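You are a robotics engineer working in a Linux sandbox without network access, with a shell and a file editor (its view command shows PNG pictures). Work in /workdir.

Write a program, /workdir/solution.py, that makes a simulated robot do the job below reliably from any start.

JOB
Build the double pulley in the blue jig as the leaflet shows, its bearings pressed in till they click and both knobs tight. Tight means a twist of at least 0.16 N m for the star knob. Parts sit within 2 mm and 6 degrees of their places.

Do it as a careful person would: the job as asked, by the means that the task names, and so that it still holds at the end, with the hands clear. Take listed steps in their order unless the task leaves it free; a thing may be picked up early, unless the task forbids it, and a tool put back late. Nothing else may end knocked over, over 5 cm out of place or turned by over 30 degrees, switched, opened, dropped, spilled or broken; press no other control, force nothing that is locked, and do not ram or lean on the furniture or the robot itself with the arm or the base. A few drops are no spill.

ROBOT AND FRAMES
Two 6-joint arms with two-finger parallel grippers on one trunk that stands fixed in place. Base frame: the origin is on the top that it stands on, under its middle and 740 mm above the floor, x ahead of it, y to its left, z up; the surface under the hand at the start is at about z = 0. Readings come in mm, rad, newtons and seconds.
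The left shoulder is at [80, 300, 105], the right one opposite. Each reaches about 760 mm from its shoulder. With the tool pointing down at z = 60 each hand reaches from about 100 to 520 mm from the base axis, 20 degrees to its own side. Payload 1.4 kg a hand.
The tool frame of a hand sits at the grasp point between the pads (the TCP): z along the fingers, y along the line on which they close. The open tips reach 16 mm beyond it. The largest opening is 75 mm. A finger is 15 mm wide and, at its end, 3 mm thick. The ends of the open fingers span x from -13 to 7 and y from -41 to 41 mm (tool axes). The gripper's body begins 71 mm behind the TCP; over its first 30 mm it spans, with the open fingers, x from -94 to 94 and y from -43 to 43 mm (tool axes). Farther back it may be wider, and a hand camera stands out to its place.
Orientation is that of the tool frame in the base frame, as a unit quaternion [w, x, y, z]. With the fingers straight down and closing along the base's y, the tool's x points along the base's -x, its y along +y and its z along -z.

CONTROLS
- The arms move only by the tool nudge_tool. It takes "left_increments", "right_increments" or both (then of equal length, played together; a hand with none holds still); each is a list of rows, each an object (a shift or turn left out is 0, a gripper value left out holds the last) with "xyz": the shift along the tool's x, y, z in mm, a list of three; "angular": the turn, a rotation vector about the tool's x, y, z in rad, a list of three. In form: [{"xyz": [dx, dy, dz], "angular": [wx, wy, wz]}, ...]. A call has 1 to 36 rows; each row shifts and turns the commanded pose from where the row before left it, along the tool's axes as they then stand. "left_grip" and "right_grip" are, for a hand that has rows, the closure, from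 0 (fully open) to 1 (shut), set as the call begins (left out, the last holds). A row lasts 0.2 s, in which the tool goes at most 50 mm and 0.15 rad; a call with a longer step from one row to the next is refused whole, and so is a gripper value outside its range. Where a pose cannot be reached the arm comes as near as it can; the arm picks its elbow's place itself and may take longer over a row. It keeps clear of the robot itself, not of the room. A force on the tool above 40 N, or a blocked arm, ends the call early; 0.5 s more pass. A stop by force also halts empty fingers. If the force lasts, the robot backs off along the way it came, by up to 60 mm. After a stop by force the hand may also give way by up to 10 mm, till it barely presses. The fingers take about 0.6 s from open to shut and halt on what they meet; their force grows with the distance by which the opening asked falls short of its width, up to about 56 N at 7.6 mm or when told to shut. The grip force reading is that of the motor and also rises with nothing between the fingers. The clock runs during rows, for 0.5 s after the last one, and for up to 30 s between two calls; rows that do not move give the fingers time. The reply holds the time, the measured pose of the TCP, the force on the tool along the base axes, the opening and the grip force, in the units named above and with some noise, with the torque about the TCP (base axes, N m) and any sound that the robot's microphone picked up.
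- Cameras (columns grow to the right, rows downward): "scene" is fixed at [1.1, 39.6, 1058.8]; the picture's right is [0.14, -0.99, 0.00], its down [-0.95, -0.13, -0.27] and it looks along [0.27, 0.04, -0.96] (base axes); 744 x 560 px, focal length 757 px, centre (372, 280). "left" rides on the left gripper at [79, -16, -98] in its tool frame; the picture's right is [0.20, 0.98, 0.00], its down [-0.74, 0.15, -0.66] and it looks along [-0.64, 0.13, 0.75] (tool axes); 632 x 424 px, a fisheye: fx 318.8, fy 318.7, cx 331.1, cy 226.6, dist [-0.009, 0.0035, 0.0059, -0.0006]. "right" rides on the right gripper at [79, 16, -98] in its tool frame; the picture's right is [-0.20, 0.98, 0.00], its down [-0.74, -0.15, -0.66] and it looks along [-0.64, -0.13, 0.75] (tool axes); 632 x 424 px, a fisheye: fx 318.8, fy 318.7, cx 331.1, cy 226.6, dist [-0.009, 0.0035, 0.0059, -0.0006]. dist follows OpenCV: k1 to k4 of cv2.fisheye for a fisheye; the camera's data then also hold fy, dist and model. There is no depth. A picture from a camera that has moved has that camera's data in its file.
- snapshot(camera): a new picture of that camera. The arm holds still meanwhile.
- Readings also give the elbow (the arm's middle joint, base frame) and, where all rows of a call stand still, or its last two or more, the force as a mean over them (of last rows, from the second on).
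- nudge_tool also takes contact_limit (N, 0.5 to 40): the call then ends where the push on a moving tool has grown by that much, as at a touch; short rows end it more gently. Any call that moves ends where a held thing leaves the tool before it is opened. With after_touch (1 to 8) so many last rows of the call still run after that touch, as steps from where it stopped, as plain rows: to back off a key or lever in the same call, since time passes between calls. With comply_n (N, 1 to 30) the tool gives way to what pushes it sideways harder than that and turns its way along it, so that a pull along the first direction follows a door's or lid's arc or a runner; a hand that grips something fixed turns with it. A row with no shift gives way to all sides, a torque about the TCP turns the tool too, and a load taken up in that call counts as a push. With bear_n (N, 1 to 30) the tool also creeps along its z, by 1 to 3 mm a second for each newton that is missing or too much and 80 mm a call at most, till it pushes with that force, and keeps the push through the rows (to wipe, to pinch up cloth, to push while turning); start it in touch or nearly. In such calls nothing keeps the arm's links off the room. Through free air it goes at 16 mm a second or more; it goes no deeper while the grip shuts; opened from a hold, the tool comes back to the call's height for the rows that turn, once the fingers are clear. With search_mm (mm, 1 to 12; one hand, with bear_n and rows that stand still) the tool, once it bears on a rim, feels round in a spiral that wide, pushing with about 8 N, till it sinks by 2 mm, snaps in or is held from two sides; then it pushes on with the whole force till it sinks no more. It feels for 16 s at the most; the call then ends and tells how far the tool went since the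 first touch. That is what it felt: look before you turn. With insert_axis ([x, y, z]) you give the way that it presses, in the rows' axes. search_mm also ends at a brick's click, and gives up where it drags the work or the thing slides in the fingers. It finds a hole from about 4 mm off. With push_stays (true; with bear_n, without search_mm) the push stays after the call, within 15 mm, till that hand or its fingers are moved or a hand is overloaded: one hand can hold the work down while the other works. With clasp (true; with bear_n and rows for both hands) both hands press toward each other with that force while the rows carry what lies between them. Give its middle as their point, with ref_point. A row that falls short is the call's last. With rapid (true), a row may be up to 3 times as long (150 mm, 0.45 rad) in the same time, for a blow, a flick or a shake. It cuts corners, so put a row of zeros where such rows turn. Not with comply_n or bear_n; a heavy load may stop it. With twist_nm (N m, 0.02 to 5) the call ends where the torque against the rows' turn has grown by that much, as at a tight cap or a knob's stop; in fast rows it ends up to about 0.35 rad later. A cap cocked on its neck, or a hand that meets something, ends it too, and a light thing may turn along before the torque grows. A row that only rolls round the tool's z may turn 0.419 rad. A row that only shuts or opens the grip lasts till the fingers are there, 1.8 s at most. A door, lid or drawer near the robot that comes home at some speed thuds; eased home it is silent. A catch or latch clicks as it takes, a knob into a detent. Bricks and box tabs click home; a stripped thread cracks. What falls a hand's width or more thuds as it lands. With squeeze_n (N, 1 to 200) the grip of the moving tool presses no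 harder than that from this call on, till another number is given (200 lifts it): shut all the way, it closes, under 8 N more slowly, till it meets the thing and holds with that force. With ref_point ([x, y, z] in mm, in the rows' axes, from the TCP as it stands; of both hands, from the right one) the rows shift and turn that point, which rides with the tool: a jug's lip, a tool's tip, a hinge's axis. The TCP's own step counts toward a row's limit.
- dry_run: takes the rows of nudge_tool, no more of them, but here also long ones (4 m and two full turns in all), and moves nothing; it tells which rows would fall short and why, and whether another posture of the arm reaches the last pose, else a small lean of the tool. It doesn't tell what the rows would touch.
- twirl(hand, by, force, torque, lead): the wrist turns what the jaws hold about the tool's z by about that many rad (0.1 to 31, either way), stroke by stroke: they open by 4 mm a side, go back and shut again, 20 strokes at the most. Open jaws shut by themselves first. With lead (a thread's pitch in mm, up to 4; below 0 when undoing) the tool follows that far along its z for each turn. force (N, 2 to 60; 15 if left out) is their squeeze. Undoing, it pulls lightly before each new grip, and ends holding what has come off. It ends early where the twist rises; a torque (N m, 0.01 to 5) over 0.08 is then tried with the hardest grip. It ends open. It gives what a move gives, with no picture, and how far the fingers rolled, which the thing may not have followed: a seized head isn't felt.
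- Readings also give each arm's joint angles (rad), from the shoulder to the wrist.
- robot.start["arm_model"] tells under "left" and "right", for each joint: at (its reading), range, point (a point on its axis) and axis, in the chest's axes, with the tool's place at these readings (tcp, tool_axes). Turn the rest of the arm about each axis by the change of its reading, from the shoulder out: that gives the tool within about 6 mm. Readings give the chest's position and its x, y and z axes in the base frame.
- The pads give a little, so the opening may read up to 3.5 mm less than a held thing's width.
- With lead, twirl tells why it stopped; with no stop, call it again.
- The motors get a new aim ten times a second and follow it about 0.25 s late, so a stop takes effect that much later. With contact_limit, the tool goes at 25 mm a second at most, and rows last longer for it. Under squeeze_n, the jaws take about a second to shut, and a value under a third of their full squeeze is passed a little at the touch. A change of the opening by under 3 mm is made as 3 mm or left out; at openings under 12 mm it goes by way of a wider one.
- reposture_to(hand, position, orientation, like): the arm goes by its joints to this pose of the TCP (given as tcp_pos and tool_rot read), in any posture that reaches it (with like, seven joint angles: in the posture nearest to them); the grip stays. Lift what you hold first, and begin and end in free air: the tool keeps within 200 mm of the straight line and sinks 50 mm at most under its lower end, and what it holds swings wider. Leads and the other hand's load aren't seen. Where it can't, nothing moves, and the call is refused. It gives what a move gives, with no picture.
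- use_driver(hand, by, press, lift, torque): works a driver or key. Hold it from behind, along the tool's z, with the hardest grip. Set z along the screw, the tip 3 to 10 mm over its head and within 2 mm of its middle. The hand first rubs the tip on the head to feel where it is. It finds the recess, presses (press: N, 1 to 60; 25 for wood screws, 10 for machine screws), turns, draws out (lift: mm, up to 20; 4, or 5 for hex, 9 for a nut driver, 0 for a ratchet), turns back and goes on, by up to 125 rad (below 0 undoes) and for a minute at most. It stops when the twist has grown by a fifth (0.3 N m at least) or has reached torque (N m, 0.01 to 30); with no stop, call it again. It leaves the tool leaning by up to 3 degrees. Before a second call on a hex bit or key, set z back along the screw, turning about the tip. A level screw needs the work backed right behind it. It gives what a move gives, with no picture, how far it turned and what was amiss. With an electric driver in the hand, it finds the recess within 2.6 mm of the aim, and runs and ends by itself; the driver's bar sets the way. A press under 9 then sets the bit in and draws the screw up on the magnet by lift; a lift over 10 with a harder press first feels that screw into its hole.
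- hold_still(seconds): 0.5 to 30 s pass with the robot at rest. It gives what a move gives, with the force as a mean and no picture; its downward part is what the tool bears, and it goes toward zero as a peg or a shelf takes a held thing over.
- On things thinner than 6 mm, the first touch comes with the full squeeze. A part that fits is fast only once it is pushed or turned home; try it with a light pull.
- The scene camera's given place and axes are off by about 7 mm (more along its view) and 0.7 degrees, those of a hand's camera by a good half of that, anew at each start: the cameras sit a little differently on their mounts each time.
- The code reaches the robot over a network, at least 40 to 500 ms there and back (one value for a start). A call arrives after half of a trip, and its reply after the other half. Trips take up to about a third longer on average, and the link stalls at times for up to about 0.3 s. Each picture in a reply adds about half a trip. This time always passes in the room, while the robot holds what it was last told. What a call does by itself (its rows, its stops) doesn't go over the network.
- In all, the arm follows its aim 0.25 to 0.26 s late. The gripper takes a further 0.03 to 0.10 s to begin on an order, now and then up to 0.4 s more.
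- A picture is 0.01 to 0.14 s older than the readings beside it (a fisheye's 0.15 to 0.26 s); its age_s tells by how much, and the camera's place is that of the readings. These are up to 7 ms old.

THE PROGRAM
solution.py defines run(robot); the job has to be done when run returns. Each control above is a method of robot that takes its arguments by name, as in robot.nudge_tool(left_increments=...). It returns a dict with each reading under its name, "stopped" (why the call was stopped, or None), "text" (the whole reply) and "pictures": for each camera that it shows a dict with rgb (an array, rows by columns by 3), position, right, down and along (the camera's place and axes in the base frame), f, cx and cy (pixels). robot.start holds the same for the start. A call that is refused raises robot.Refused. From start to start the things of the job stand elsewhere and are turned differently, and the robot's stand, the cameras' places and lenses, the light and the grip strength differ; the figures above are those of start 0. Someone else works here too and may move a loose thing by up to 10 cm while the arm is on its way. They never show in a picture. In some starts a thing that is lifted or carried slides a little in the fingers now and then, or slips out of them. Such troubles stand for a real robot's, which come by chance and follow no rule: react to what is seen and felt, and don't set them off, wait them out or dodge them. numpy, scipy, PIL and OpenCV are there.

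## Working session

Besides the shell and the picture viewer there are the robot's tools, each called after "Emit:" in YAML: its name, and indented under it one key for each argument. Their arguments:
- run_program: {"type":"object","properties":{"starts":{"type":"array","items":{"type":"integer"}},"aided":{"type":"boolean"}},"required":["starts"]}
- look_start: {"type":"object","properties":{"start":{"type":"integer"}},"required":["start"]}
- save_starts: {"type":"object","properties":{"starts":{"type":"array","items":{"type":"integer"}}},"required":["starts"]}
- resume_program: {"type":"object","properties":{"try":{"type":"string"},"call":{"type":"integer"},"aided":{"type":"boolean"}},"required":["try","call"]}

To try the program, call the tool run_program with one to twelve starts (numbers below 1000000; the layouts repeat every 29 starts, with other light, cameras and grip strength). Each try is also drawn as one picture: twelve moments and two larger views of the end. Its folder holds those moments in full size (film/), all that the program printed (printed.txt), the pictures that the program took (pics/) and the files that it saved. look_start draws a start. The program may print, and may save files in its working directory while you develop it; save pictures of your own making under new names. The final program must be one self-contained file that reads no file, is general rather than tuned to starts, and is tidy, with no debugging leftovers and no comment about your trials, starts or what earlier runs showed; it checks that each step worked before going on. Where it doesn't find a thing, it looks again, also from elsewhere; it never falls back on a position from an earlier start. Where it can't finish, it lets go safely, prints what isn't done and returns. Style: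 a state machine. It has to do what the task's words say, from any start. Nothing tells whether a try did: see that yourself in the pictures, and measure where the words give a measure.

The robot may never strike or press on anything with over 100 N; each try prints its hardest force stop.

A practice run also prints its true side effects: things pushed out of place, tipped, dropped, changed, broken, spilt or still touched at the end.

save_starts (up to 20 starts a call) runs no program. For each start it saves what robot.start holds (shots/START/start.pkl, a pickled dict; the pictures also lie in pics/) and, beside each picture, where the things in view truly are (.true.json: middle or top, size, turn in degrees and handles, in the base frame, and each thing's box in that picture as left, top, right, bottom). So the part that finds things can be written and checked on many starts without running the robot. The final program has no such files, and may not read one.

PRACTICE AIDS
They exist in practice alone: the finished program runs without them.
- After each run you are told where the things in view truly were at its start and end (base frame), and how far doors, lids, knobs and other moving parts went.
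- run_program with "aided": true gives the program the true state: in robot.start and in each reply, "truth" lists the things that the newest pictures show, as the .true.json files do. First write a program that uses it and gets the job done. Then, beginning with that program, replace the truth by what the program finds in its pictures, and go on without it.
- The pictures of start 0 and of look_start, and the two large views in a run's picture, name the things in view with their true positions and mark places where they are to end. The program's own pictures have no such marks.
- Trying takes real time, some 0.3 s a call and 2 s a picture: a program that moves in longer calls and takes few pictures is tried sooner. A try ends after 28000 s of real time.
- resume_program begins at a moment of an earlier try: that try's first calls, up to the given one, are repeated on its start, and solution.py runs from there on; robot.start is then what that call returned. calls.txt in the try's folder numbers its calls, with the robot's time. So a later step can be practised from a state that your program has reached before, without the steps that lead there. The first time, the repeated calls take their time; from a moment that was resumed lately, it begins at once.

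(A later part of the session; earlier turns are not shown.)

```bash
cd /workdir && cat src/80_job.py src/90_run.py
```

```text
# ----------------------------------------------------------------------------
# The job, as a state machine: each state does its step and returns the next.
# ----------------------------------------------------------------------------

class Job:
    MOST_SETBACKS = 25
    MOST_ATTEMPTS = 50
    MOST_PRESSES = MOST_DRAGS = 4
    MOST_STROKES = 70
    SEATED_WITHIN = 3.0
    EMPTY_BELOW = 4.5

    def __init__(self, robot):
        self.robot, self.hands = robot, Hands(robot)
        self.room = self.hands.room
        self.steps, self.filled = leaflet_steps(), []
        self.move = self.fitter = self.winder = self.seen = None
        self.after_setback = self.survey
        self.on_axle = self.hidden = False
        self.lost_at = np.array([300.0, 0.0, 0.0])
        self.presses = []
        self.setbacks = self.attempts = self.looks = self.drags = self.strokes = self.clicks_before = 0

    def run(self, state=None):
        state = state or self.survey
        while state is not None:
            try:
                note('>>', state.__name__)
                state = state()
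            except (Setback, ValueError, self.robot.Refused) as trouble:
                print('Setback:', trouble)
                note('SETBACK', trouble, _tb.format_exc() if isinstance(trouble, ValueError) else '')
                self.setbacks += 1
                state = self.recover if self.setbacks <= self.MOST_SETBACKS else self.give_up

    def clicks(self):
        return sum(arm.clicks for arm in self.hands.arms)

    def open_seats(self):
        """The seats of the leaflet's first step that isn't done."""
        steps = ([seat for seat in seats if seat not in self.filled] for seats in self.steps)
        return next(filter(None, steps), [])

    def survey(self):
        self.hands.survey()
        self.after_setback = self.choose
        for _ in range(10):
            missing = [kind for kind in KINDS if len(self.room.loose(kind)) < 2]
            if missing:
                self.hands.search(missing)
        return self.choose

    def choose(self):
        """Settles on the next seat, and on the part, the hand and the grip for it."""
        seats = self.open_seats()
        self.after_setback, self.on_axle, self.presses = self.choose, False, []
        self.attempts += 1
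        if not seats:
            return self.finish
        if self.attempts > self.MOST_ATTEMPTS:
            return self.give_up
        checkpoint(self, 'choose')
        if len(self.room.loose(seats[0].kind)) < self.room.wanted[seats[0].kind] and self.looks < 3:
            return self.search
        self.move = move = self.hands.best_move(seats)
        if move is None:
            return self.search
        note('DO', move.seat.name, move.arm.side, move.cost, move.relay, move.thing.pose[:2, 3], move.thing.kind.tilt, 'pitch', np.arccos(-move.grip[2, 2]))
        return self.approach

    def search(self):
        """Looks for a part that is missing; one that stays so may have fallen over."""
        kind = self.open_seats()[0].kind
        self.looks += 1
        if self.looks > 4:
            self.room.fallen[kind] = self.lost_at, min(Room.SCATTER + 30 * (self.looks - 4), 700)
        self.hands.search([kind])
        return self.choose

    def lose(self, place, fallen=None):
        """A part isn't where it was: it has to be looked for round there."""
        self.looks, self.lost_at = 0, place
        self.room.unsearch(place)
        if fallen:
            self.room.fallen[fallen.part] = place, Room.SCATTER

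    def approach(self):
        """Goes over the part and looks whether it and its neighbours are still there."""
        hands, arm, thing, grip = self.hands, self.move.arm, self.move.thing, self.move.grip
        kind, was, planned = thing.kind, thing.pose, hands.pick_costs(arm, thing, grip)
        hands.failed_grips.append((arm.side, thing.pose @ grip))
        hands.go_over(arm, hands.above(arm, thing.pose @ grip), thing.kind.gape)
        picture = arm.look()
        if hands.look_at(picture, thing, (12, 6, 3, 2), 0.5, thing.kind.least_share):
            thing.quality = 1.0 if kind in KINDS else thing.quality
            hands.failed_grips.pop()
        else:
            self.room.things.remove(thing)
            self.lose(thing.pose[:3, 3])
        self.room.drop_ghosts(picture)
        self.room.add_parts(picture, thing.pose[:3, 3], 140)
        changed = thing not in self.room.things or thing.kind is not kind or turn_between(thing.pose, was) > 1
        if changed or hands.pick_costs(arm, thing, grip) > planned + 1.2:
            return self.choose
        return self.drag if self.drags < self.MOST_DRAGS and hands.hemmed_in(self.move) else self.grip

    def drag(self):
        self.drags += 1
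        self.hands.drag(self.move.thing)
        return self.inspect if self.hidden else self.choose

    def grip(self):
        hands, arm, thing, grip = self.hands, self.move.arm, self.move.thing, self.move.grip
        hands.failed_grips.append((arm.side, thing.pose @ grip))
        hands.come_down(arm, shifted(thing.pose @ grip, 20 * UP))
        if not hands.look_at(arm.look(), thing, (6, 3, 2), 3.0, 0.4):
            raise Setback('the %s does not show under the hand' % thing.kind.name)
        hands.take(arm, thing, grip)
        hands.failed_grips.pop()
        self.clicks_before = self.clicks()
        if self.move.relay or self.hidden:
            return self.relay
        return self.tip_upright if thing.kind.tilt else self.start_thread if thing.kind is KNOB else self.put_on

    def relay(self):
        self.hands.set_down(self.move.arm, self.move.seat)
        return self.inspect if self.hidden else self.after_setback

    def tip_upright(self):
        """Turns the hand with a part that had fallen over, and lets it go so that it lands on a better side."""
        arm = self.move.arm
        self.hands.bring_down(arm, self.hands.tipping_pose(arm))
        self.lose(apply(arm.hand, TIP_POINT), arm.load.kind)
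        self.hands.let_go(arm)
        return self.choose

    def put_on(self):
        self.fitter = Fitter(self.hands, self.move.arm, self.move.seat)
        self.after_setback = self.inspect
        if not self.fitter.get_past(self.move.seat.catches[0]):
            raise Setback('the %s does not go on' % self.move.seat.name)
        self.on_axle, self.after_setback = True, self.check
        return self.lower

    def lower(self):
        self.fitter.lower()
        self.hands.let_go(self.move.arm)
        return self.check

    def check(self):
        """Looks whether the part lies in its seat; where that isn't plain, the fingertips feel for it."""
        seat = self.move.seat
        self.seen = self.hands.see_on_axle(self.move.arm, seat)
        if self.seen is None:
            return self.press if self.on_axle and seat.kind.press_opening else self.look_again
        if seat.kind is KNOB:
            return self.take_hold
        plain = seat.kind is BOLT or (self.on_axle and seat.kind is not BEARING)
        return self.seated if plain and self.seen[2, 3] < self.SEATED_WITHIN else self.press

    def look_again(self):
        """Looks at the seat from another side; if it stays empty, the part is lost."""
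        if len(self.presses) >= 2:
            return self.inspect
        self.move.arm, _ = self.hands.face_seat(self.move.seat, FULL_OPENING, self.presses)
        return self.check

    def press(self):
        """Presses a bearing till it clicks, or nudges another part down."""
        seat = self.move.seat
        if len(self.presses) >= self.MOST_PRESSES:
            return self.give_up
        force = (30 if seat.kind is BEARING else 9) + 2 * len(self.presses)
        self.move.arm, felt = self.hands.press(seat, force, self.presses)
        note('felt', felt)
        if felt < -self.EMPTY_BELOW:
            return self.inspect
        self.on_axle = True
        if seat.kind is BEARING and self.clicks() == self.clicks_before:
            return self.press
        return self.seated if felt < self.SEATED_WITHIN else self.check

    def start_thread(self):
        self.winder = Winder(self.hands, self.move.arm, self.move.seat)
        self.winder.set_on()
        self.on_axle, self.after_setback = True, self.check
        self.winder.catch_thread()
        return self.wind

    def take_hold(self):
        """Brings the hand back to a knob that is on its bolt but not yet tight."""
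        self.presses = []
        self.winder.take_hold(self.seen)
        if self.winder.to_go > 6.5:
            self.winder.catch_thread()
        return self.wind

    def wind(self):
        self.strokes += 1
        if self.strokes > self.MOST_STROKES:
            return self.give_up
        self.winder.go_back()
        self.winder.check_progress()
        return self.tighten if self.winder.wind() else self.wind

    def tighten(self):
        if not self.winder.tighten():
            return self.wind
        self.hands.let_go(self.winder.arm)
        seen = self.hands.see_on_axle(self.winder.arm, self.move.seat)
        if seen is not None and seen[2, 3] > self.SEATED_WITHIN + 1:
            raise Setback('the %s is stiff before it is down' % self.move.seat.name)
        return self.seated

    def seated(self):
        seat = self.move.seat
        self.room.build(seat.kind, self.room.jig @ seat.pose(seat.level))
        self.filled.append(seat)
        self.attempts = self.looks = self.drags = self.strokes = 0
        return self.inspect if seat.kind is KNOB else self.choose

    def inspect(self):
        """After a jolt, looks whether the top part on each axle is still there; one that isn't is to be put back."""
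        self.after_setback, self.hidden = self.inspect, False
        tops = {axle: seat for seat in self.filled for axle in seat.axles}
        missing = [seat for seat in dict.fromkeys(tops.values()) if seat.kind is not KNOB and not self.hands.finds_seated(seat)]
        places = [(self.room.jig @ seat.pose(seat.level))[:3, 3] for seat in missing]
        self.hidden = any(self.room.covered(place) for place in places)
        if self.hidden or not missing:
            return self.choose
        for seat, place in zip(missing, places):
            self.filled.remove(seat)
            self.room.unbuild(seat.kind, place)
            self.lose(place, seat.kind)
        return self.inspect

    def recover(self):
        """Gets the hands clear after a setback. A part on its axle is let go; any other is kept and laid down."""
        for arm in self.hands.arms:
            if arm.load is not None and not arm.holds():
                place = apply(arm.hand, TIP_POINT)
                note('DROP', arm.load.kind.name, place, truths(arm.load.kind.name))
                self.lose(place, arm.load.kind)
                if self.room.in_jig(place, 10) and arm.load.kind.part is not KNOB:
                    self.after_setback = self.check
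                elif self.room.in_jig(place, 90) and not self.on_axle:
                    self.after_setback = self.inspect
            if arm.holds() and not self.on_axle:
                self.hands.rise(arm)
            elif arm.load is not None or arm.side not in self.hands.parked:
                self.hands.let_go(arm)
        return self.relay if any(arm.holds() for arm in self.hands.arms) else self.after_setback

    def give_up(self):
        """Lays down what the hands hold, draws them back, and tells what isn't done."""
        for arm in self.hands.arms:
            for step in (self.lay_down, self.hands.let_go, self.hands.park):
                try:
                    step(arm)
                except (Setback, ValueError, self.robot.Refused) as trouble:
                    print('Setback:', trouble)
        print('Not done:', ', '.join(seat.name for seats in self.steps for seat in seats if seat not in self.filled))

    def lay_down(self, arm):
        if arm.holds() and not self.on_axle:
            self.hands.set_down(arm, self.move.seat)

    def finish(self):
        self.after_setback = self.finish
        for arm in self.hands.arms:
            self.hands.park(arm)
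        print('Done.')


def run(robot):
    Job(robot).run()
```

```bash
cd /workdir && cat src/50_room.py src/70_plan.py
```

```text
# ----------------------------------------------------------------------------
# The room: what lies where, and how near a hand would come to it.
# ----------------------------------------------------------------------------

LEAFLET_HALF, LEAFLET_SLOPE, LEAFLET_LENGTH = 210.0, np.radians(60), 297.0
WRIST_POINTS = np.vstack([ring(34, level, 8) + [70, 0, 0] for level in (-32, 28)] + [ring(44, level, 10) for level in (40, 100)])


def hand_points(opening):
    """Points on the lower side of the fingers, the gripper, its camera and its motors."""
    profile = ((-94, -101), (-94, -71), (-70, -71), (-45, -71), (-15, -71), (20, -71), (60, -78), (94, -84), (94, -110))
    body = [(x, y, z) for x, z in profile for y in (-43, -21, 0, 21, 43)] + [(0, -70, -90), (0, 70, -90)]
    wrist = np.vstack([ring(*size) for size in ((46, -120, 13), (50, -140, 13), (55, -160, 9))]) - [44, 0, 0]
    return np.vstack([finger_points(opening), body, wrist])


class Thing:
    """A part that lies loose, or seems to."""

    def __init__(self, kind, where):
        self.kind, self.pose = kind, where
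        self.belief = self.quality = 0.0
        self.relays = 0

    @property
    def middle(self):
        return apply(self.pose, self.kind.core()).mean(0)[:2]


class Room:
    """A map of the table in the base frame, built up from the hands' pictures."""

    CELL, LOW, HIGH = 4.0, np.array([-160.0, -800.0]), np.array([880.0, 800.0])
    SCATTER = 170.0
    MARGINS = ((-8, 8.0), (-4, 4.0), (2, 6.0), (7, 1.0), (14, 0.3), (24, 0.1), (8, 1.5))

    def __init__(self, overview):
        self.cells = Plan.grid(self.LOW, self.HIGH, self.CELL)
        self.overview = Plan(overview, self.LOW, self.HIGH, self.CELL).layer('table wood', 0, 0) > 0.6
        self.forget_ground()
        self.jig = self.leaflet = None
        self.things = []
        self.built = []
        self.wanted = dict.fromkeys(KINDS, 2)
        self.fallen = {}
        self.shoulders = {side: shoulder(side)[:2] for side in SIDES}

    def forget_ground(self):
        self.flat, self.bare, self.wood, self.white, self.seen, self.searched = np.zeros((6,) + self.cells.shape[:2], np.float32)

    def add_ground(self, picture):
        plan, eye = Plan(picture, self.LOW, self.HIGH, self.CELL), picture.pose[:3, 3]
        near = norm(self.cells - eye[:2]) < 2.2 * eye[2]
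        seen = near * plan.level(0)[1]
        self.seen += seen
        self.bare += seen * plan.layer('table', 0, 0)
        self.wood += seen * plan.layer('wood', 0, 0)
        self.white += seen * plan.layer('white', 3, 0)
        self.flat = np.maximum(self.flat, near * plan.layer(GROUND, 0, 0))
        return plan

    def find_leaflet(self, plan):
        """Places the leaflet where white begins behind bare table, beyond the jig."""
        bare, white = ((layer + 0.1) / (self.seen + 0.3) for layer in (self.bare, self.white))
        local = apply(inverse(self.jig), np.dstack([self.cells, 0 * self.seen]))
        behind, best = (np.abs(local[..., 0] - 200) < 100) & (np.abs(local[..., 1]) < 120), (0.0, None)
        for yaw in yaw_of(self.jig) + np.radians(np.arange(-15, 16, 1.5)):
            def strip(layer, near, far, inner, outer):
                def shape(x, y):
                    ahead, aside = x * np.cos(yaw) + y * np.sin(yaw), np.abs(y * np.cos(yaw) - x * np.sin(yaw))
                    return (ahead > near) & (ahead < far) & (aside >= inner) & (aside < outer)
                return plan.mean(layer, outer + 20, shape)
            score = (strip(white, 2, 16, 0, LEAFLET_HALF) * strip(bare, -16, -2, 0, LEAFLET_HALF) * behind
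                     * (1 - 0.3 * strip(white, 2, 16, LEAFLET_HALF + 5, LEAFLET_HALF + 40)))
            if score.max() > best[0]:
                best = score.max(), flat_pose(*self.cells[np.unravel_index(score.argmax(), score.shape)], yaw)
        self.leaflet = best[1]

    def on_leaflet(self, place, margin=0.0):
        local = apply(inverse(self.leaflet), place)
        return (local[..., 0] > -margin) & (np.abs(local[..., 1]) < LEAFLET_HALF + margin)

    def in_jig(self, place, margin=0.0):
        return (np.abs(apply(inverse(self.jig), place)[..., :2]) < JIG_HALF + margin).all(-1)

    def sightings(self, picture, middle, reach):
        """The wanted parts that a picture shows; round where one has fallen, it may lie in any posture."""
        found = [entry for entry in find_parts(picture, self.wanted, middle, reach) if not self.in_jig(entry[2].pose[:3, 3])]
        for part, (place, scatter) in self.fallen.items():
            found = [entry for entry in found if entry[0] is not part or np.abs(entry[2].pose[:2, 3] - place[:2]).max() > scatter]
            found += [(kind, score, fit) for kind, score, fit in find_parts(picture, POSTURES[part], place, scatter)
                      if not self.is_look_alike(kind, fit.pose, picture.pose[:3, 3])]
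        return found

    def is_look_alike(self, kind, where, eye):
        """Whether what seems to be a fallen part is something that has been there before."""
        core = apply(where, kind.core())
        loose = [thing for part in self.wanted for thing in self.surest(part)
                 if part is not kind.part or (thing.kind is BOLT and kind.tilt)]
        if any(in_line(eye, core, apply(thing.pose, thing.kind.core()), thing.kind.core_radius) for thing in self.built + loose
               if (thing.kind.part is PLATE) == (kind.part is PLATE)):
            return True
        return kind.tilt != 0 and (self.flat[norm(self.cells - core.mean(0)[:2]) < 8] - 0.6).sum() <= 0

    def add_parts(self, picture, middle=None, reach=280):
        """Notes the loose parts that a picture shows."""
        eye = picture.pose[:3, 3]
        middle = picture.on_level(picture.centre * [1, 0.5], 0) if middle is None else middle
        for kind, score, fit in self.sightings(picture, middle, reach):
            place, distance = fit.pose[:3, 3], norm(fit.local[:3, 3])
            if distance > 400 or self.on_leaflet(place, 0 if kind in KINDS else 8):
                continue
            new = Thing(kind, fit.pose)
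            thing = next((old for old in self.things if old.kind.part is kind.part and norm(old.middle - new.middle) < 15), new)
            if thing is new:
                self.things.append(thing)
            quality = fit.merit * min(1.0, score / 0.6) * min(1.0, 260 / distance) ** 2
            thing.belief += quality if kind in KINDS else 2 * quality
            if kind not in KINDS: note('fallen', kind.name, kind.tilt, place, fit.pose[2, 2], fit.share, fit.merit, quality, truths(kind.name, near=place))
            if quality > thing.quality:
                thing.kind, thing.quality = kind, quality
                thing.pose = flat_pose(*place[:2], yaw_of(fit.pose), kind.rests_at) if kind in KINDS else fit.pose
        inside = cv2.erode(picture.open_view(), np.ones((31, 31)), borderValue=0)
        pixels = picture.project(np.dstack([self.cells, 10 + 0 * self.seen]))
        self.searched += picture.sample(inside, pixels) * (norm(self.cells - eye[:2]) < min(250, 1.15 * eye[2]))

    def lift(self, thing):
        """A loose part has been taken up."""
        self.things.remove(thing)
        self.flat[norm(self.cells - thing.pose[:2, 3]) < thing.kind.radius + 6] = 1

    def lay(self, thing, spot):
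        """A part has been laid on the bare table."""
        if thing.kind.rests_at:
            self.fallen.setdefault(thing.kind, (spot[:3, 3], self.SCATTER))
            thing.kind = POSTURES[thing.kind][0]
        thing.pose, thing.quality, thing.belief, thing.relays = spot, 0.3, 3.0, thing.relays + 1
        self.things.append(thing)

    def build(self, kind, where):
        """A part has been put in its seat."""
        self.built.append(Thing(kind, where))
        self.things = [thing for thing in self.things if thing.kind.part is not kind or norm(thing.middle - where[:2, 3]) > 15]
        self.wanted[kind] -= 1
        if not self.wanted[kind]:
            del self.wanted[kind]
            self.fallen.pop(kind, None)
            self.things = [thing for thing in self.things if thing.kind.part is not kind]

    def unbuild(self, kind, place):
        """A part has left its seat."""
        self.built = [thing for thing in self.built if thing.kind is not kind or norm(thing.pose[:3, 3] - place) > 1]
        self.wanted[kind] = self.wanted.get(kind, 0) + 1

    def hints(self, overview, kinds):
        """The places at which the fixed camera seems to show parts of these kinds that are not known yet."""
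        plan = Plan(overview, self.LOW, self.HIGH, 2.0)
        postures = [posture for kind in kinds for posture in (POSTURES[kind] if kind in self.fallen else (kind,))]
        return [guess[:2, 3] for kind in postures for _, guess in kind.guesses(plan, 6)
                if all(norm(thing.pose[:2, 3] - guess[:2, 3]) > 25 for thing in self.things if thing.belief > 0.45)]

    def drop_ghosts(self, picture):
        """Forgets the loose parts in whose places a picture shows bare table."""
        table, view = Colours(picture.rgb(0.8))['table'].astype(np.float32), picture.open_view()
        for thing in [thing for thing in self.things if not thing.kind.tilt]:
            pixels = picture.project(apply(thing.pose, thing.kind.part.underside() * 0.7 + min(thing.kind.height, 6) * UP))
            if (norm(thing.pose[:3, 3] - picture.pose[:3, 3]) < 330 and picture.sample(view, pixels).min() > 0.9
                    and picture.sample(table, pixels).mean() > 0.6):
                note('ghost', thing.kind.name, thing.pose[:2, 3])
                self.things.remove(thing)

    def unsearch(self, place):
        """Counts the table as less searched, the more so the nearer to a place."""
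        self.searched = np.minimum(self.searched, 3 * ramp(norm(self.cells - place[:2]), 50, 300) - 2)

    def loose(self, kind):
        """The parts of a kind that are believed in, the surest first."""
        sure = [thing for thing in self.things if thing.kind.part is kind and thing.belief > 0.45 and not any(
            other.belief > thing.belief and norm(other.middle - thing.middle) < 18 for other in self.things)]
        return sorted(sure, key=lambda thing: -thing.belief)

    def surest(self, kind):
        return self.loose(kind)[:self.wanted[kind]]

    def bare_cells(self):
        return (self.bare > 0.6 * self.seen) & (self.seen > 0.5)

    def table_top(self):
        """The cells between those where the table or a wooden bench has been seen; walls may stand beyond them."""
        tops = self.overview | ((self.bare + self.wood > 0.6 * self.seen) & (self.seen > 0.5))
        bare = cv2.morphologyEx(tops.astype(np.uint8), cv2.MORPH_OPEN, np.ones((9, 9)))
        bare[norm(self.cells - [200, 0]) < 200] = 1
        rim = cv2.convexHull(cv2.findNonZero(bare))
        return cv2.fillConvexPoly(0 * bare, cv2.convexHull(np.vstack([rim, rim * [1, 0]]).astype(np.int32)), 1) > 0

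    def widened(self, layer, margin):
        size = 2 * round(abs(margin) / self.CELL) + 1
        return (cv2.dilate if margin > 0 else cv2.erode)(layer, cv2.getStructuringElement(cv2.MORPH_ELLIPSE, (size, size)))

    def heights(self, without=None, open_axles=()):
        """Maps of how high things stand, widened by each of the margins; the last is of unknown clutter."""
        points = np.dstack([self.cells, 0 * self.seen])
        known, heights = np.zeros((2,) + self.seen.shape, np.float32)

        def stand(where, height):
            heights[where] = np.maximum(heights[where], height[where] if np.ndim(height) else height)

        axles = apply(self.jig, AXLES[list(open_axles)]) if open_axles else np.zeros((0, 3))
        built = [thing for thing in self.built if np.all(norm(axles[:, :2] - thing.pose[:2, 3]) > 45)]
        for thing in built + [thing for kind in self.wanted for thing in self.loose(kind)]:
            local = apply(inverse(thing.pose), points)
            gap = norm(local[..., :2]) - thing.kind.radius
            if thing.kind.part is PLATE:
                gap = (np.abs(local[..., :2]) - [68, 28]).max(-1)
            known[gap < 14] = 1
            if thing is not without:
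                stand(gap < 0, thing.pose[2, 3] + thing.kind.height)
        strange = (self.flat < 0.5) & (self.seen > 0.5) & (known == 0)
        if self.jig is not None:
            strange &= ~self.in_jig(points, 10)
            stand(self.in_jig(points), JIG_TOP - 2)
            for collar in () if open_axles else apply(self.jig, AXLES):
                stand(norm(points - collar) < 16, COLLAR_TOP)
        if self.leaflet is not None:
            ahead = apply(inverse(self.leaflet), points)[..., 0]
            strange &= ~self.on_leaflet(points, 16)
            stand(self.on_leaflet(points, 6), np.minimum((ahead + 6) * np.tan(LEAFLET_SLOPE), LEAFLET_LENGTH))
        stand(self.widened(np.uint8(self.table_top()), -12) == 0, 900)
        post = np.mean(list(self.shoulders.values()), 0) - [60, 0]
        strange &= norm(self.cells - post) > 60
        stand(norm(self.cells - post) < 42, 55)
        for place in self.shoulders.values():
            strange &= (np.abs(self.cells - place) > [52, 118]).any(-1)
            stand(norm(self.cells - place) < 40, 130)
        clutter = np.float32(82) * cv2.morphologyEx(strange.astype(np.uint8), cv2.MORPH_OPEN, np.ones((7, 7)))
        layers = [heights] * (len(self.MARGINS) - 1) + [clutter]
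        return np.array([self.widened(layer, margin) for layer, (margin, _) in zip(layers, self.MARGINS)])

    def covered(self, place):
        """Whether a loose part may hide a place."""
        return any(norm(thing.middle - place[:2]) < thing.kind.radius + 10 for kind in self.wanted for thing in self.surest(kind))

    def overhang(self, thing):
        """For a loose part: over 6 if something stands over it that it would take along when lifted."""
        lifted = shifted(thing.pose, (15 - thing.pose[2, 3]) * UP)
        return self.crowding(self.heights(thing), apply(lifted, thing.kind.underside()))

    def crowding(self, heights, points):
        """For sets of points: 0 if they are well clear, over 6 if they would touch."""
        index = np.clip(np.round((points[..., :2] - self.LOW) / self.CELL), 0, np.array(self.seen.shape) - 1).astype(int)
        under = heights[:, index[..., 0], index[..., 1]]
        return sum(cost * ((layer > 0) & (points[..., 2] < layer + margin / 2)).any(-1)
                   for layer, (margin, cost) in zip(under, self.MARGINS))


# ----------------------------------------------------------------------------
# The leaflet's steps, and which hand takes what in which grip.
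# ----------------------------------------------------------------------------

BOLT_TOP, WHEEL_TOP = 61.0, 38.4
YAWS = np.radians(np.arange(0, 360, 6))
PITCHES = np.array([-0.7, -0.6, -0.45, -0.3, -0.15, 0.0, 0.1, 0.2, 0.3, 0.4, 0.5, 0.6, 0.7, 0.8])
TIPPINGS = np.arange(-1.3, 1.31, 0.04)
STROKE = np.radians(216)


def turned(yaws):
    return pose(rot=spin(2, yaws))


class Seat:
    """A part's place in the jig: its axles, its underside's level, and the levels at which it can catch on the way."""

    def __init__(self, kind, axles, level, catches):
        self.kind, self.axles, self.level, self.catches = kind, axles, level, catches
        self.turns = YAWS[::{BOLT: 10, PLATE: 60}.get(kind, 1)]
        self.name = kind.name + {(0,): ' on the left', (1,): ' on the right'}.get(axles, '')

    def pose(self, level):
        """In the jig's frame; the plates lie across both axles, their round ends to the right."""
        return flat_pose(*AXLES[list(self.axles), :2].mean(0), -np.pi / 2 * (self.kind is PLATE), level)


def leaflet_steps():
    steps = ((BOLT, 10.0, 16.4), (PLATE, 16.4, BOLT_TOP), (BUSH, 19.4, BOLT_TOP), (WHEEL, 22.4, BOLT_TOP, 28.4),
             (BEARING, 28.5, BOLT_TOP), (SPACER, 38.5, BOLT_TOP), (PLATE, 46.5, BOLT_TOP), (WASHER, 49.5, BOLT_TOP),
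             (KNOB, 52.5, BOLT_TOP))
    return [[Seat(kind, axles, level, catches) for axles in ([(0, 1)] if kind is PLATE else [(0,), (1,)])]
            for kind, level, *catches in steps]


class Move:
    """A hand's grip on a loose part, for a seat; with relay, the part first goes to a better place on the table."""

    def __init__(self, cost, arm, thing, grip, seat, relay):
        self.cost, self.arm, self.thing, self.grip, self.seat, self.relay = cost, arm, thing, grip, seat, relay


class Planner(Workplace):
    WORTH_TIPPING = 5.0
    DRAG_OPENING = 10.0

    def __init__(self, robot):
        super().__init__(robot)
        self.failed_grips = []

    def strain(self, arm, hands, lift, heights, opening):
        """The cost of coming straight down by lift to these poses of a hand."""
        shape, hands = hands.shape[:-2], hands.reshape(-1, 4, 4)
        room = np.minimum(arm.room(hands), arm.room(shifted(hands, lift * UP)))
        cost = np.where(room > 0.04, 0.6 * ramp(-room, -0.2, -0.04), np.inf)
        able = np.isfinite(cost)
        ends = np.array([hands[able], shifted(hands[able], lift * UP)])
        cost[able] += (self.crowding(arm, ends, heights, opening) + self.hindrance(arm, ends, heights)).max(0)
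        return cost.reshape(shape)

    @staticmethod
    def grips(kind):
        """All grips on a kind of part by pitch and yaw, and what each costs of itself."""
        pitch, yaw = np.meshgrid(PITCHES, YAWS, indexing='ij')
        fits = np.round(np.degrees(yaw)) % kind.grip_turn == 0
        cost = 5 * pitch ** 2 + 0.3 * (pitch < 0) + np.where(fits, 0, np.inf)
        return kind.grip(yaw, pitch), cost

    def pick_costs(self, arm, thing, grips):
        """The cost of taking a part up in these grips; those like one that has failed there cost more."""
        hands, kind = thing.pose @ grips, thing.kind
        cost = self.strain(arm, hands, 30 + max(kind.tip_level, 0), self.room.heights(thing), kind.gape)
        for side, failed in self.failed_grips:
            if side == arm.side:
                cost += 1.5 * ramp(-turn_between(hands, failed), -0.8, 0) * (norm(hands[..., :3, 3] - failed[:3, 3]) < 25)
        return cost

    def seat_strain(self, arm, seat, grips):
        """The cost of putting a part on in these grips, turned as its seat is."""
        lift = seat.catches[0] - seat.level + (36 if seat.kind is BOLT else 10)
        return self.strain(arm, self.room.jig @ seat.pose(seat.level) @ grips, lift,
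                           self.room.heights(open_axles=seat.axles), seat.kind.width + 10)

    def seat_costs(self, arm, seat, grips):
        """For grips by pitch and yaw, the cost of putting the part on with its best turn."""
        cost = self.seat_strain(arm, seat, grips)
        cost[PITCHES < (-0.35 if seat.kind is PLATE else 0)] = np.inf
        if seat.kind is KNOB:
            stroke = np.isfinite(cost).sum(1, keepdims=True) * YAWS[1]
            cost = np.where((PITCHES[:, None] == 0) & (stroke >= STROKE / 1.5), cost + 3 * ramp(-stroke, -STROKE, 0), np.inf)
        return np.min([np.roll(cost, shift, 1) for shift in range(0, len(YAWS), len(YAWS) // len(seat.turns))], 0)

    @staticmethod
    def tipping(kind, held):
        """For a tipped part at these poses in the hand, by pitch: how low the hand can go, and the cost of letting go."""
        hands, points = pose(rot=tool_rot(0.0, TIPPINGS)), hand_points(kind.width + 12)
        parts = hands @ held[..., None, :, :]
        touch = -apply(parts, kind.underside())[..., 2].min(-1)
        height = np.maximum(touch, (np.where(points[:, 2] < -60, 10, 1) - apply(hands, points)[..., 2]).max(-1))
        tilt = np.arccos(np.clip((parts @ kind.lie)[..., 2, 2], -1, 1))
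        return height, 20 * np.maximum(tilt - kind.rights_within, 0) + tilt + (height - touch) / (2 + 20 * kind.rights_within)

    def onward_costs(self, arm, kind, seat):
        """For all grips on a part, the cost of what follows: putting it on, or tipping it upright."""
        if kind.tilt:
            cost = self.tipping(kind, inverse(self.grips(kind)[0]))[1].min(-1)
            return np.where(cost < self.WORTH_TIPPING, cost, np.inf)
        return self.seat_costs(arm, seat, self.grips(kind)[0])

    def best_move(self, seats):
        """The cheapest way, if any, to fill one of the seats, bearing in mind the other; a fallen part goes first."""
        things, best = self.room.surest(seats[0].kind), {}
        onward = {(arm, kind, seat): self.onward_costs(arm, kind, seat)
                  for arm in self.arms for kind in {thing.kind for thing in things} for seat in seats}
        for thing in things:
            grips, own = self.grips(thing.kind)
            detour = (12 if thing.kind.tilt else 2.5) + 4 * thing.relays
            for arm in self.arms:
                picking = own + self.pick_costs(arm, thing, grips)
                for seat in seats:
                    for relay, cost in ((False, picking + onward[arm, thing.kind, seat]), (True, picking + detour)):
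                        if cost.min() < best.get((thing, seat), Move(np.inf, *[None] * 5)).cost:
                            best[thing, seat] = Move(cost.min(), arm, thing, grips.reshape(-1, 4, 4)[cost.argmin()], seat, relay)

        def in_all(move):
            rest = [other.cost for other in best.values() if other.thing is not move.thing and other.seat is not move.seat]
            return 1.01 * move.cost + min(rest, default=0.0) - 20 * (move.thing.kind not in KINDS)

        return min(best.values(), key=in_all, default=None)

    def hemmed_in(self, move):
        """Whether a fallen part lies against, or under, other things so that it cannot be gripped and lifted."""
        thing = move.thing
        if thing.kind in KINDS or thing.pose[2, 3] > 12:
            return False
        leans = thing.kind.tip_level < 0 and abs((thing.pose @ move.grip)[2, 1]) > 0.12
        return leans or max(self.pick_costs(move.arm, thing, move.grip), self.room.overhang(thing)) > 4.5

    def freeing_shift(self, thing, heights):
        """The shift over the table after which a part can best be gripped."""
        kind, shifts = thing.kind, np.vstack([ring(length, 0.0, 16) for length in (25, 50, 80)])
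        parts = shifted(flat_pose(*thing.pose[:2, 3], yaw_of(thing.pose)), shifts * np.linspace(0.25, 1, 4)[:, None, None])
        rubs = self.room.crowding(heights, apply(parts, kind.underside())[..., None, :])
        grips, own = (table[np.isin(PITCHES, (0, 0.4)), ::6] for table in self.grips(kind))
        picks = [own + self.strain(arm, parts[-1, :, None, None] @ grips, 30, heights, kind.gape) for arm in self.arms]
        new_rubs = np.maximum(rubs - np.minimum.accumulate(rubs), 0).max((0, 2))
        costs = np.min(picks, (0, 2, 3)) + new_rubs + rubs[-1].max(-1) / 2 + rubs.mean((0, 2)) + norm(shifts) / 50
        return shifts[costs.argmin()]

    def way_out(self, thing):
        """For a part that is hemmed in: a hand, its pose with the fingertips on top of the part, and a shift that frees it."""
        heights, kind = self.room.heights(thing), thing.kind
        shift = self.freeing_shift(thing, heights)
        yaw, pitch = mesh(YAWS[::3], (0.0, 0.3, 0.6))
        rot = tool_rot(yaw, pitch)
        hands = pose(apply(thing.pose, kind.height * UP) - TIP * rot[..., 2], rot)
        costs = np.array([self.strain(arm, np.array([hands, shifted(hands, shift)]), 25, heights, self.DRAG_OPENING).max(0)
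                          + pitch + 0.05 * turn_between(hands, arm.hand) + 0.3 * (arm.side in self.parked) for arm in self.arms])
        if not np.isfinite(costs.min()):
            raise Setback('no hand reaches the ' + kind.name)
        index, choice = np.unravel_index(costs.argmin(), costs.shape)
        note('way out', shift, costs.min(), pitch[choice])
        return self.arms[index], hands[choice], shift

    def spots(self, kind, heights, near):
        """Poses on the bare table, by place and turn, and what each place costs."""
        clear = self.room.bare_cells() & ~heights.any(0)
        space = cv2.distanceTransform(clear.astype(np.uint8), cv2.DIST_L2, 5)[::5, ::5].ravel() * Room.CELL - kind.radius
        cells = self.room.cells[::5, ::5].reshape(-1, 2)
        cost = np.where(space > 0, norm(cells - near[:2]) / 400 + 1.5 * ramp(-space, -45, 0), np.inf)
        chosen = np.argsort(cost)[:160]
        return pose(np.column_stack([cells[chosen], 0 * chosen]))[:, None] @ turned(YAWS[::4]), cost[chosen, None]

    def free_spot(self, arm, seat):
        """The pose on the table for the held part from which it will best get on."""
        kind, heights, onward = arm.load.kind, self.room.heights(), np.inf
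        spots, cost = self.spots(kind, heights, (self.room.jig @ seat.pose(0))[:3, 3])
        grips, own = self.grips(kind)
        for other in self.arms:
            costs = own + self.onward_costs(other, kind, seat)
            for column in (0, len(YAWS) // 2):
                row = costs[:, column].argmin()
                picking = self.strain(other, spots @ grips[row, column], 25, heights, kind.gape)
                onward = np.minimum(onward, costs[row, column] + picking)
        if kind.grip_turn < 180:
            onward = np.sort(onward, 1)[:, 4:5]
        cost = cost + np.minimum(onward, 12) + self.strain(arm, spots @ inverse(arm.load.pose), 25, heights, kind.gape)
        if not np.isfinite(cost.min()):
            raise Setback('no free place for the ' + kind.name)
        note('spot', cost.min(), spots.reshape(-1, 4, 4)[cost.argmin(), :2, 3])
        return spots.reshape(-1, 4, 4)[cost.argmin()]

    def tipping_pose(self, arm):
        """The pose of the hand at which the tipped part that it holds is best let go."""
        kind, heights = arm.load.kind, self.room.heights()
        height, own = self.tipping(kind, arm.load.pose)
        chosen = np.argsort(own)[:2]
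        spots, cost = self.spots(kind, heights, (self.room.jig[:3, 3] + shoulder(arm.side)) / 2)
        hands = spots[:, :, None] @ pose(height[chosen, None] * UP, tool_rot(0.0, TIPPINGS[chosen]))
        cost = cost[..., None] + own[chosen] + self.strain(arm, hands, 30, heights, kind.gape)
        if not np.isfinite(cost.min()):
            raise Setback('no free place for the ' + kind.name)
        note('tip', cost.min(), TIPPINGS[chosen], own[chosen], hands.reshape(-1, 4, 4)[cost.argmin(), :3, 3])
        return hands.reshape(-1, 4, 4)[cost.argmin()]
```

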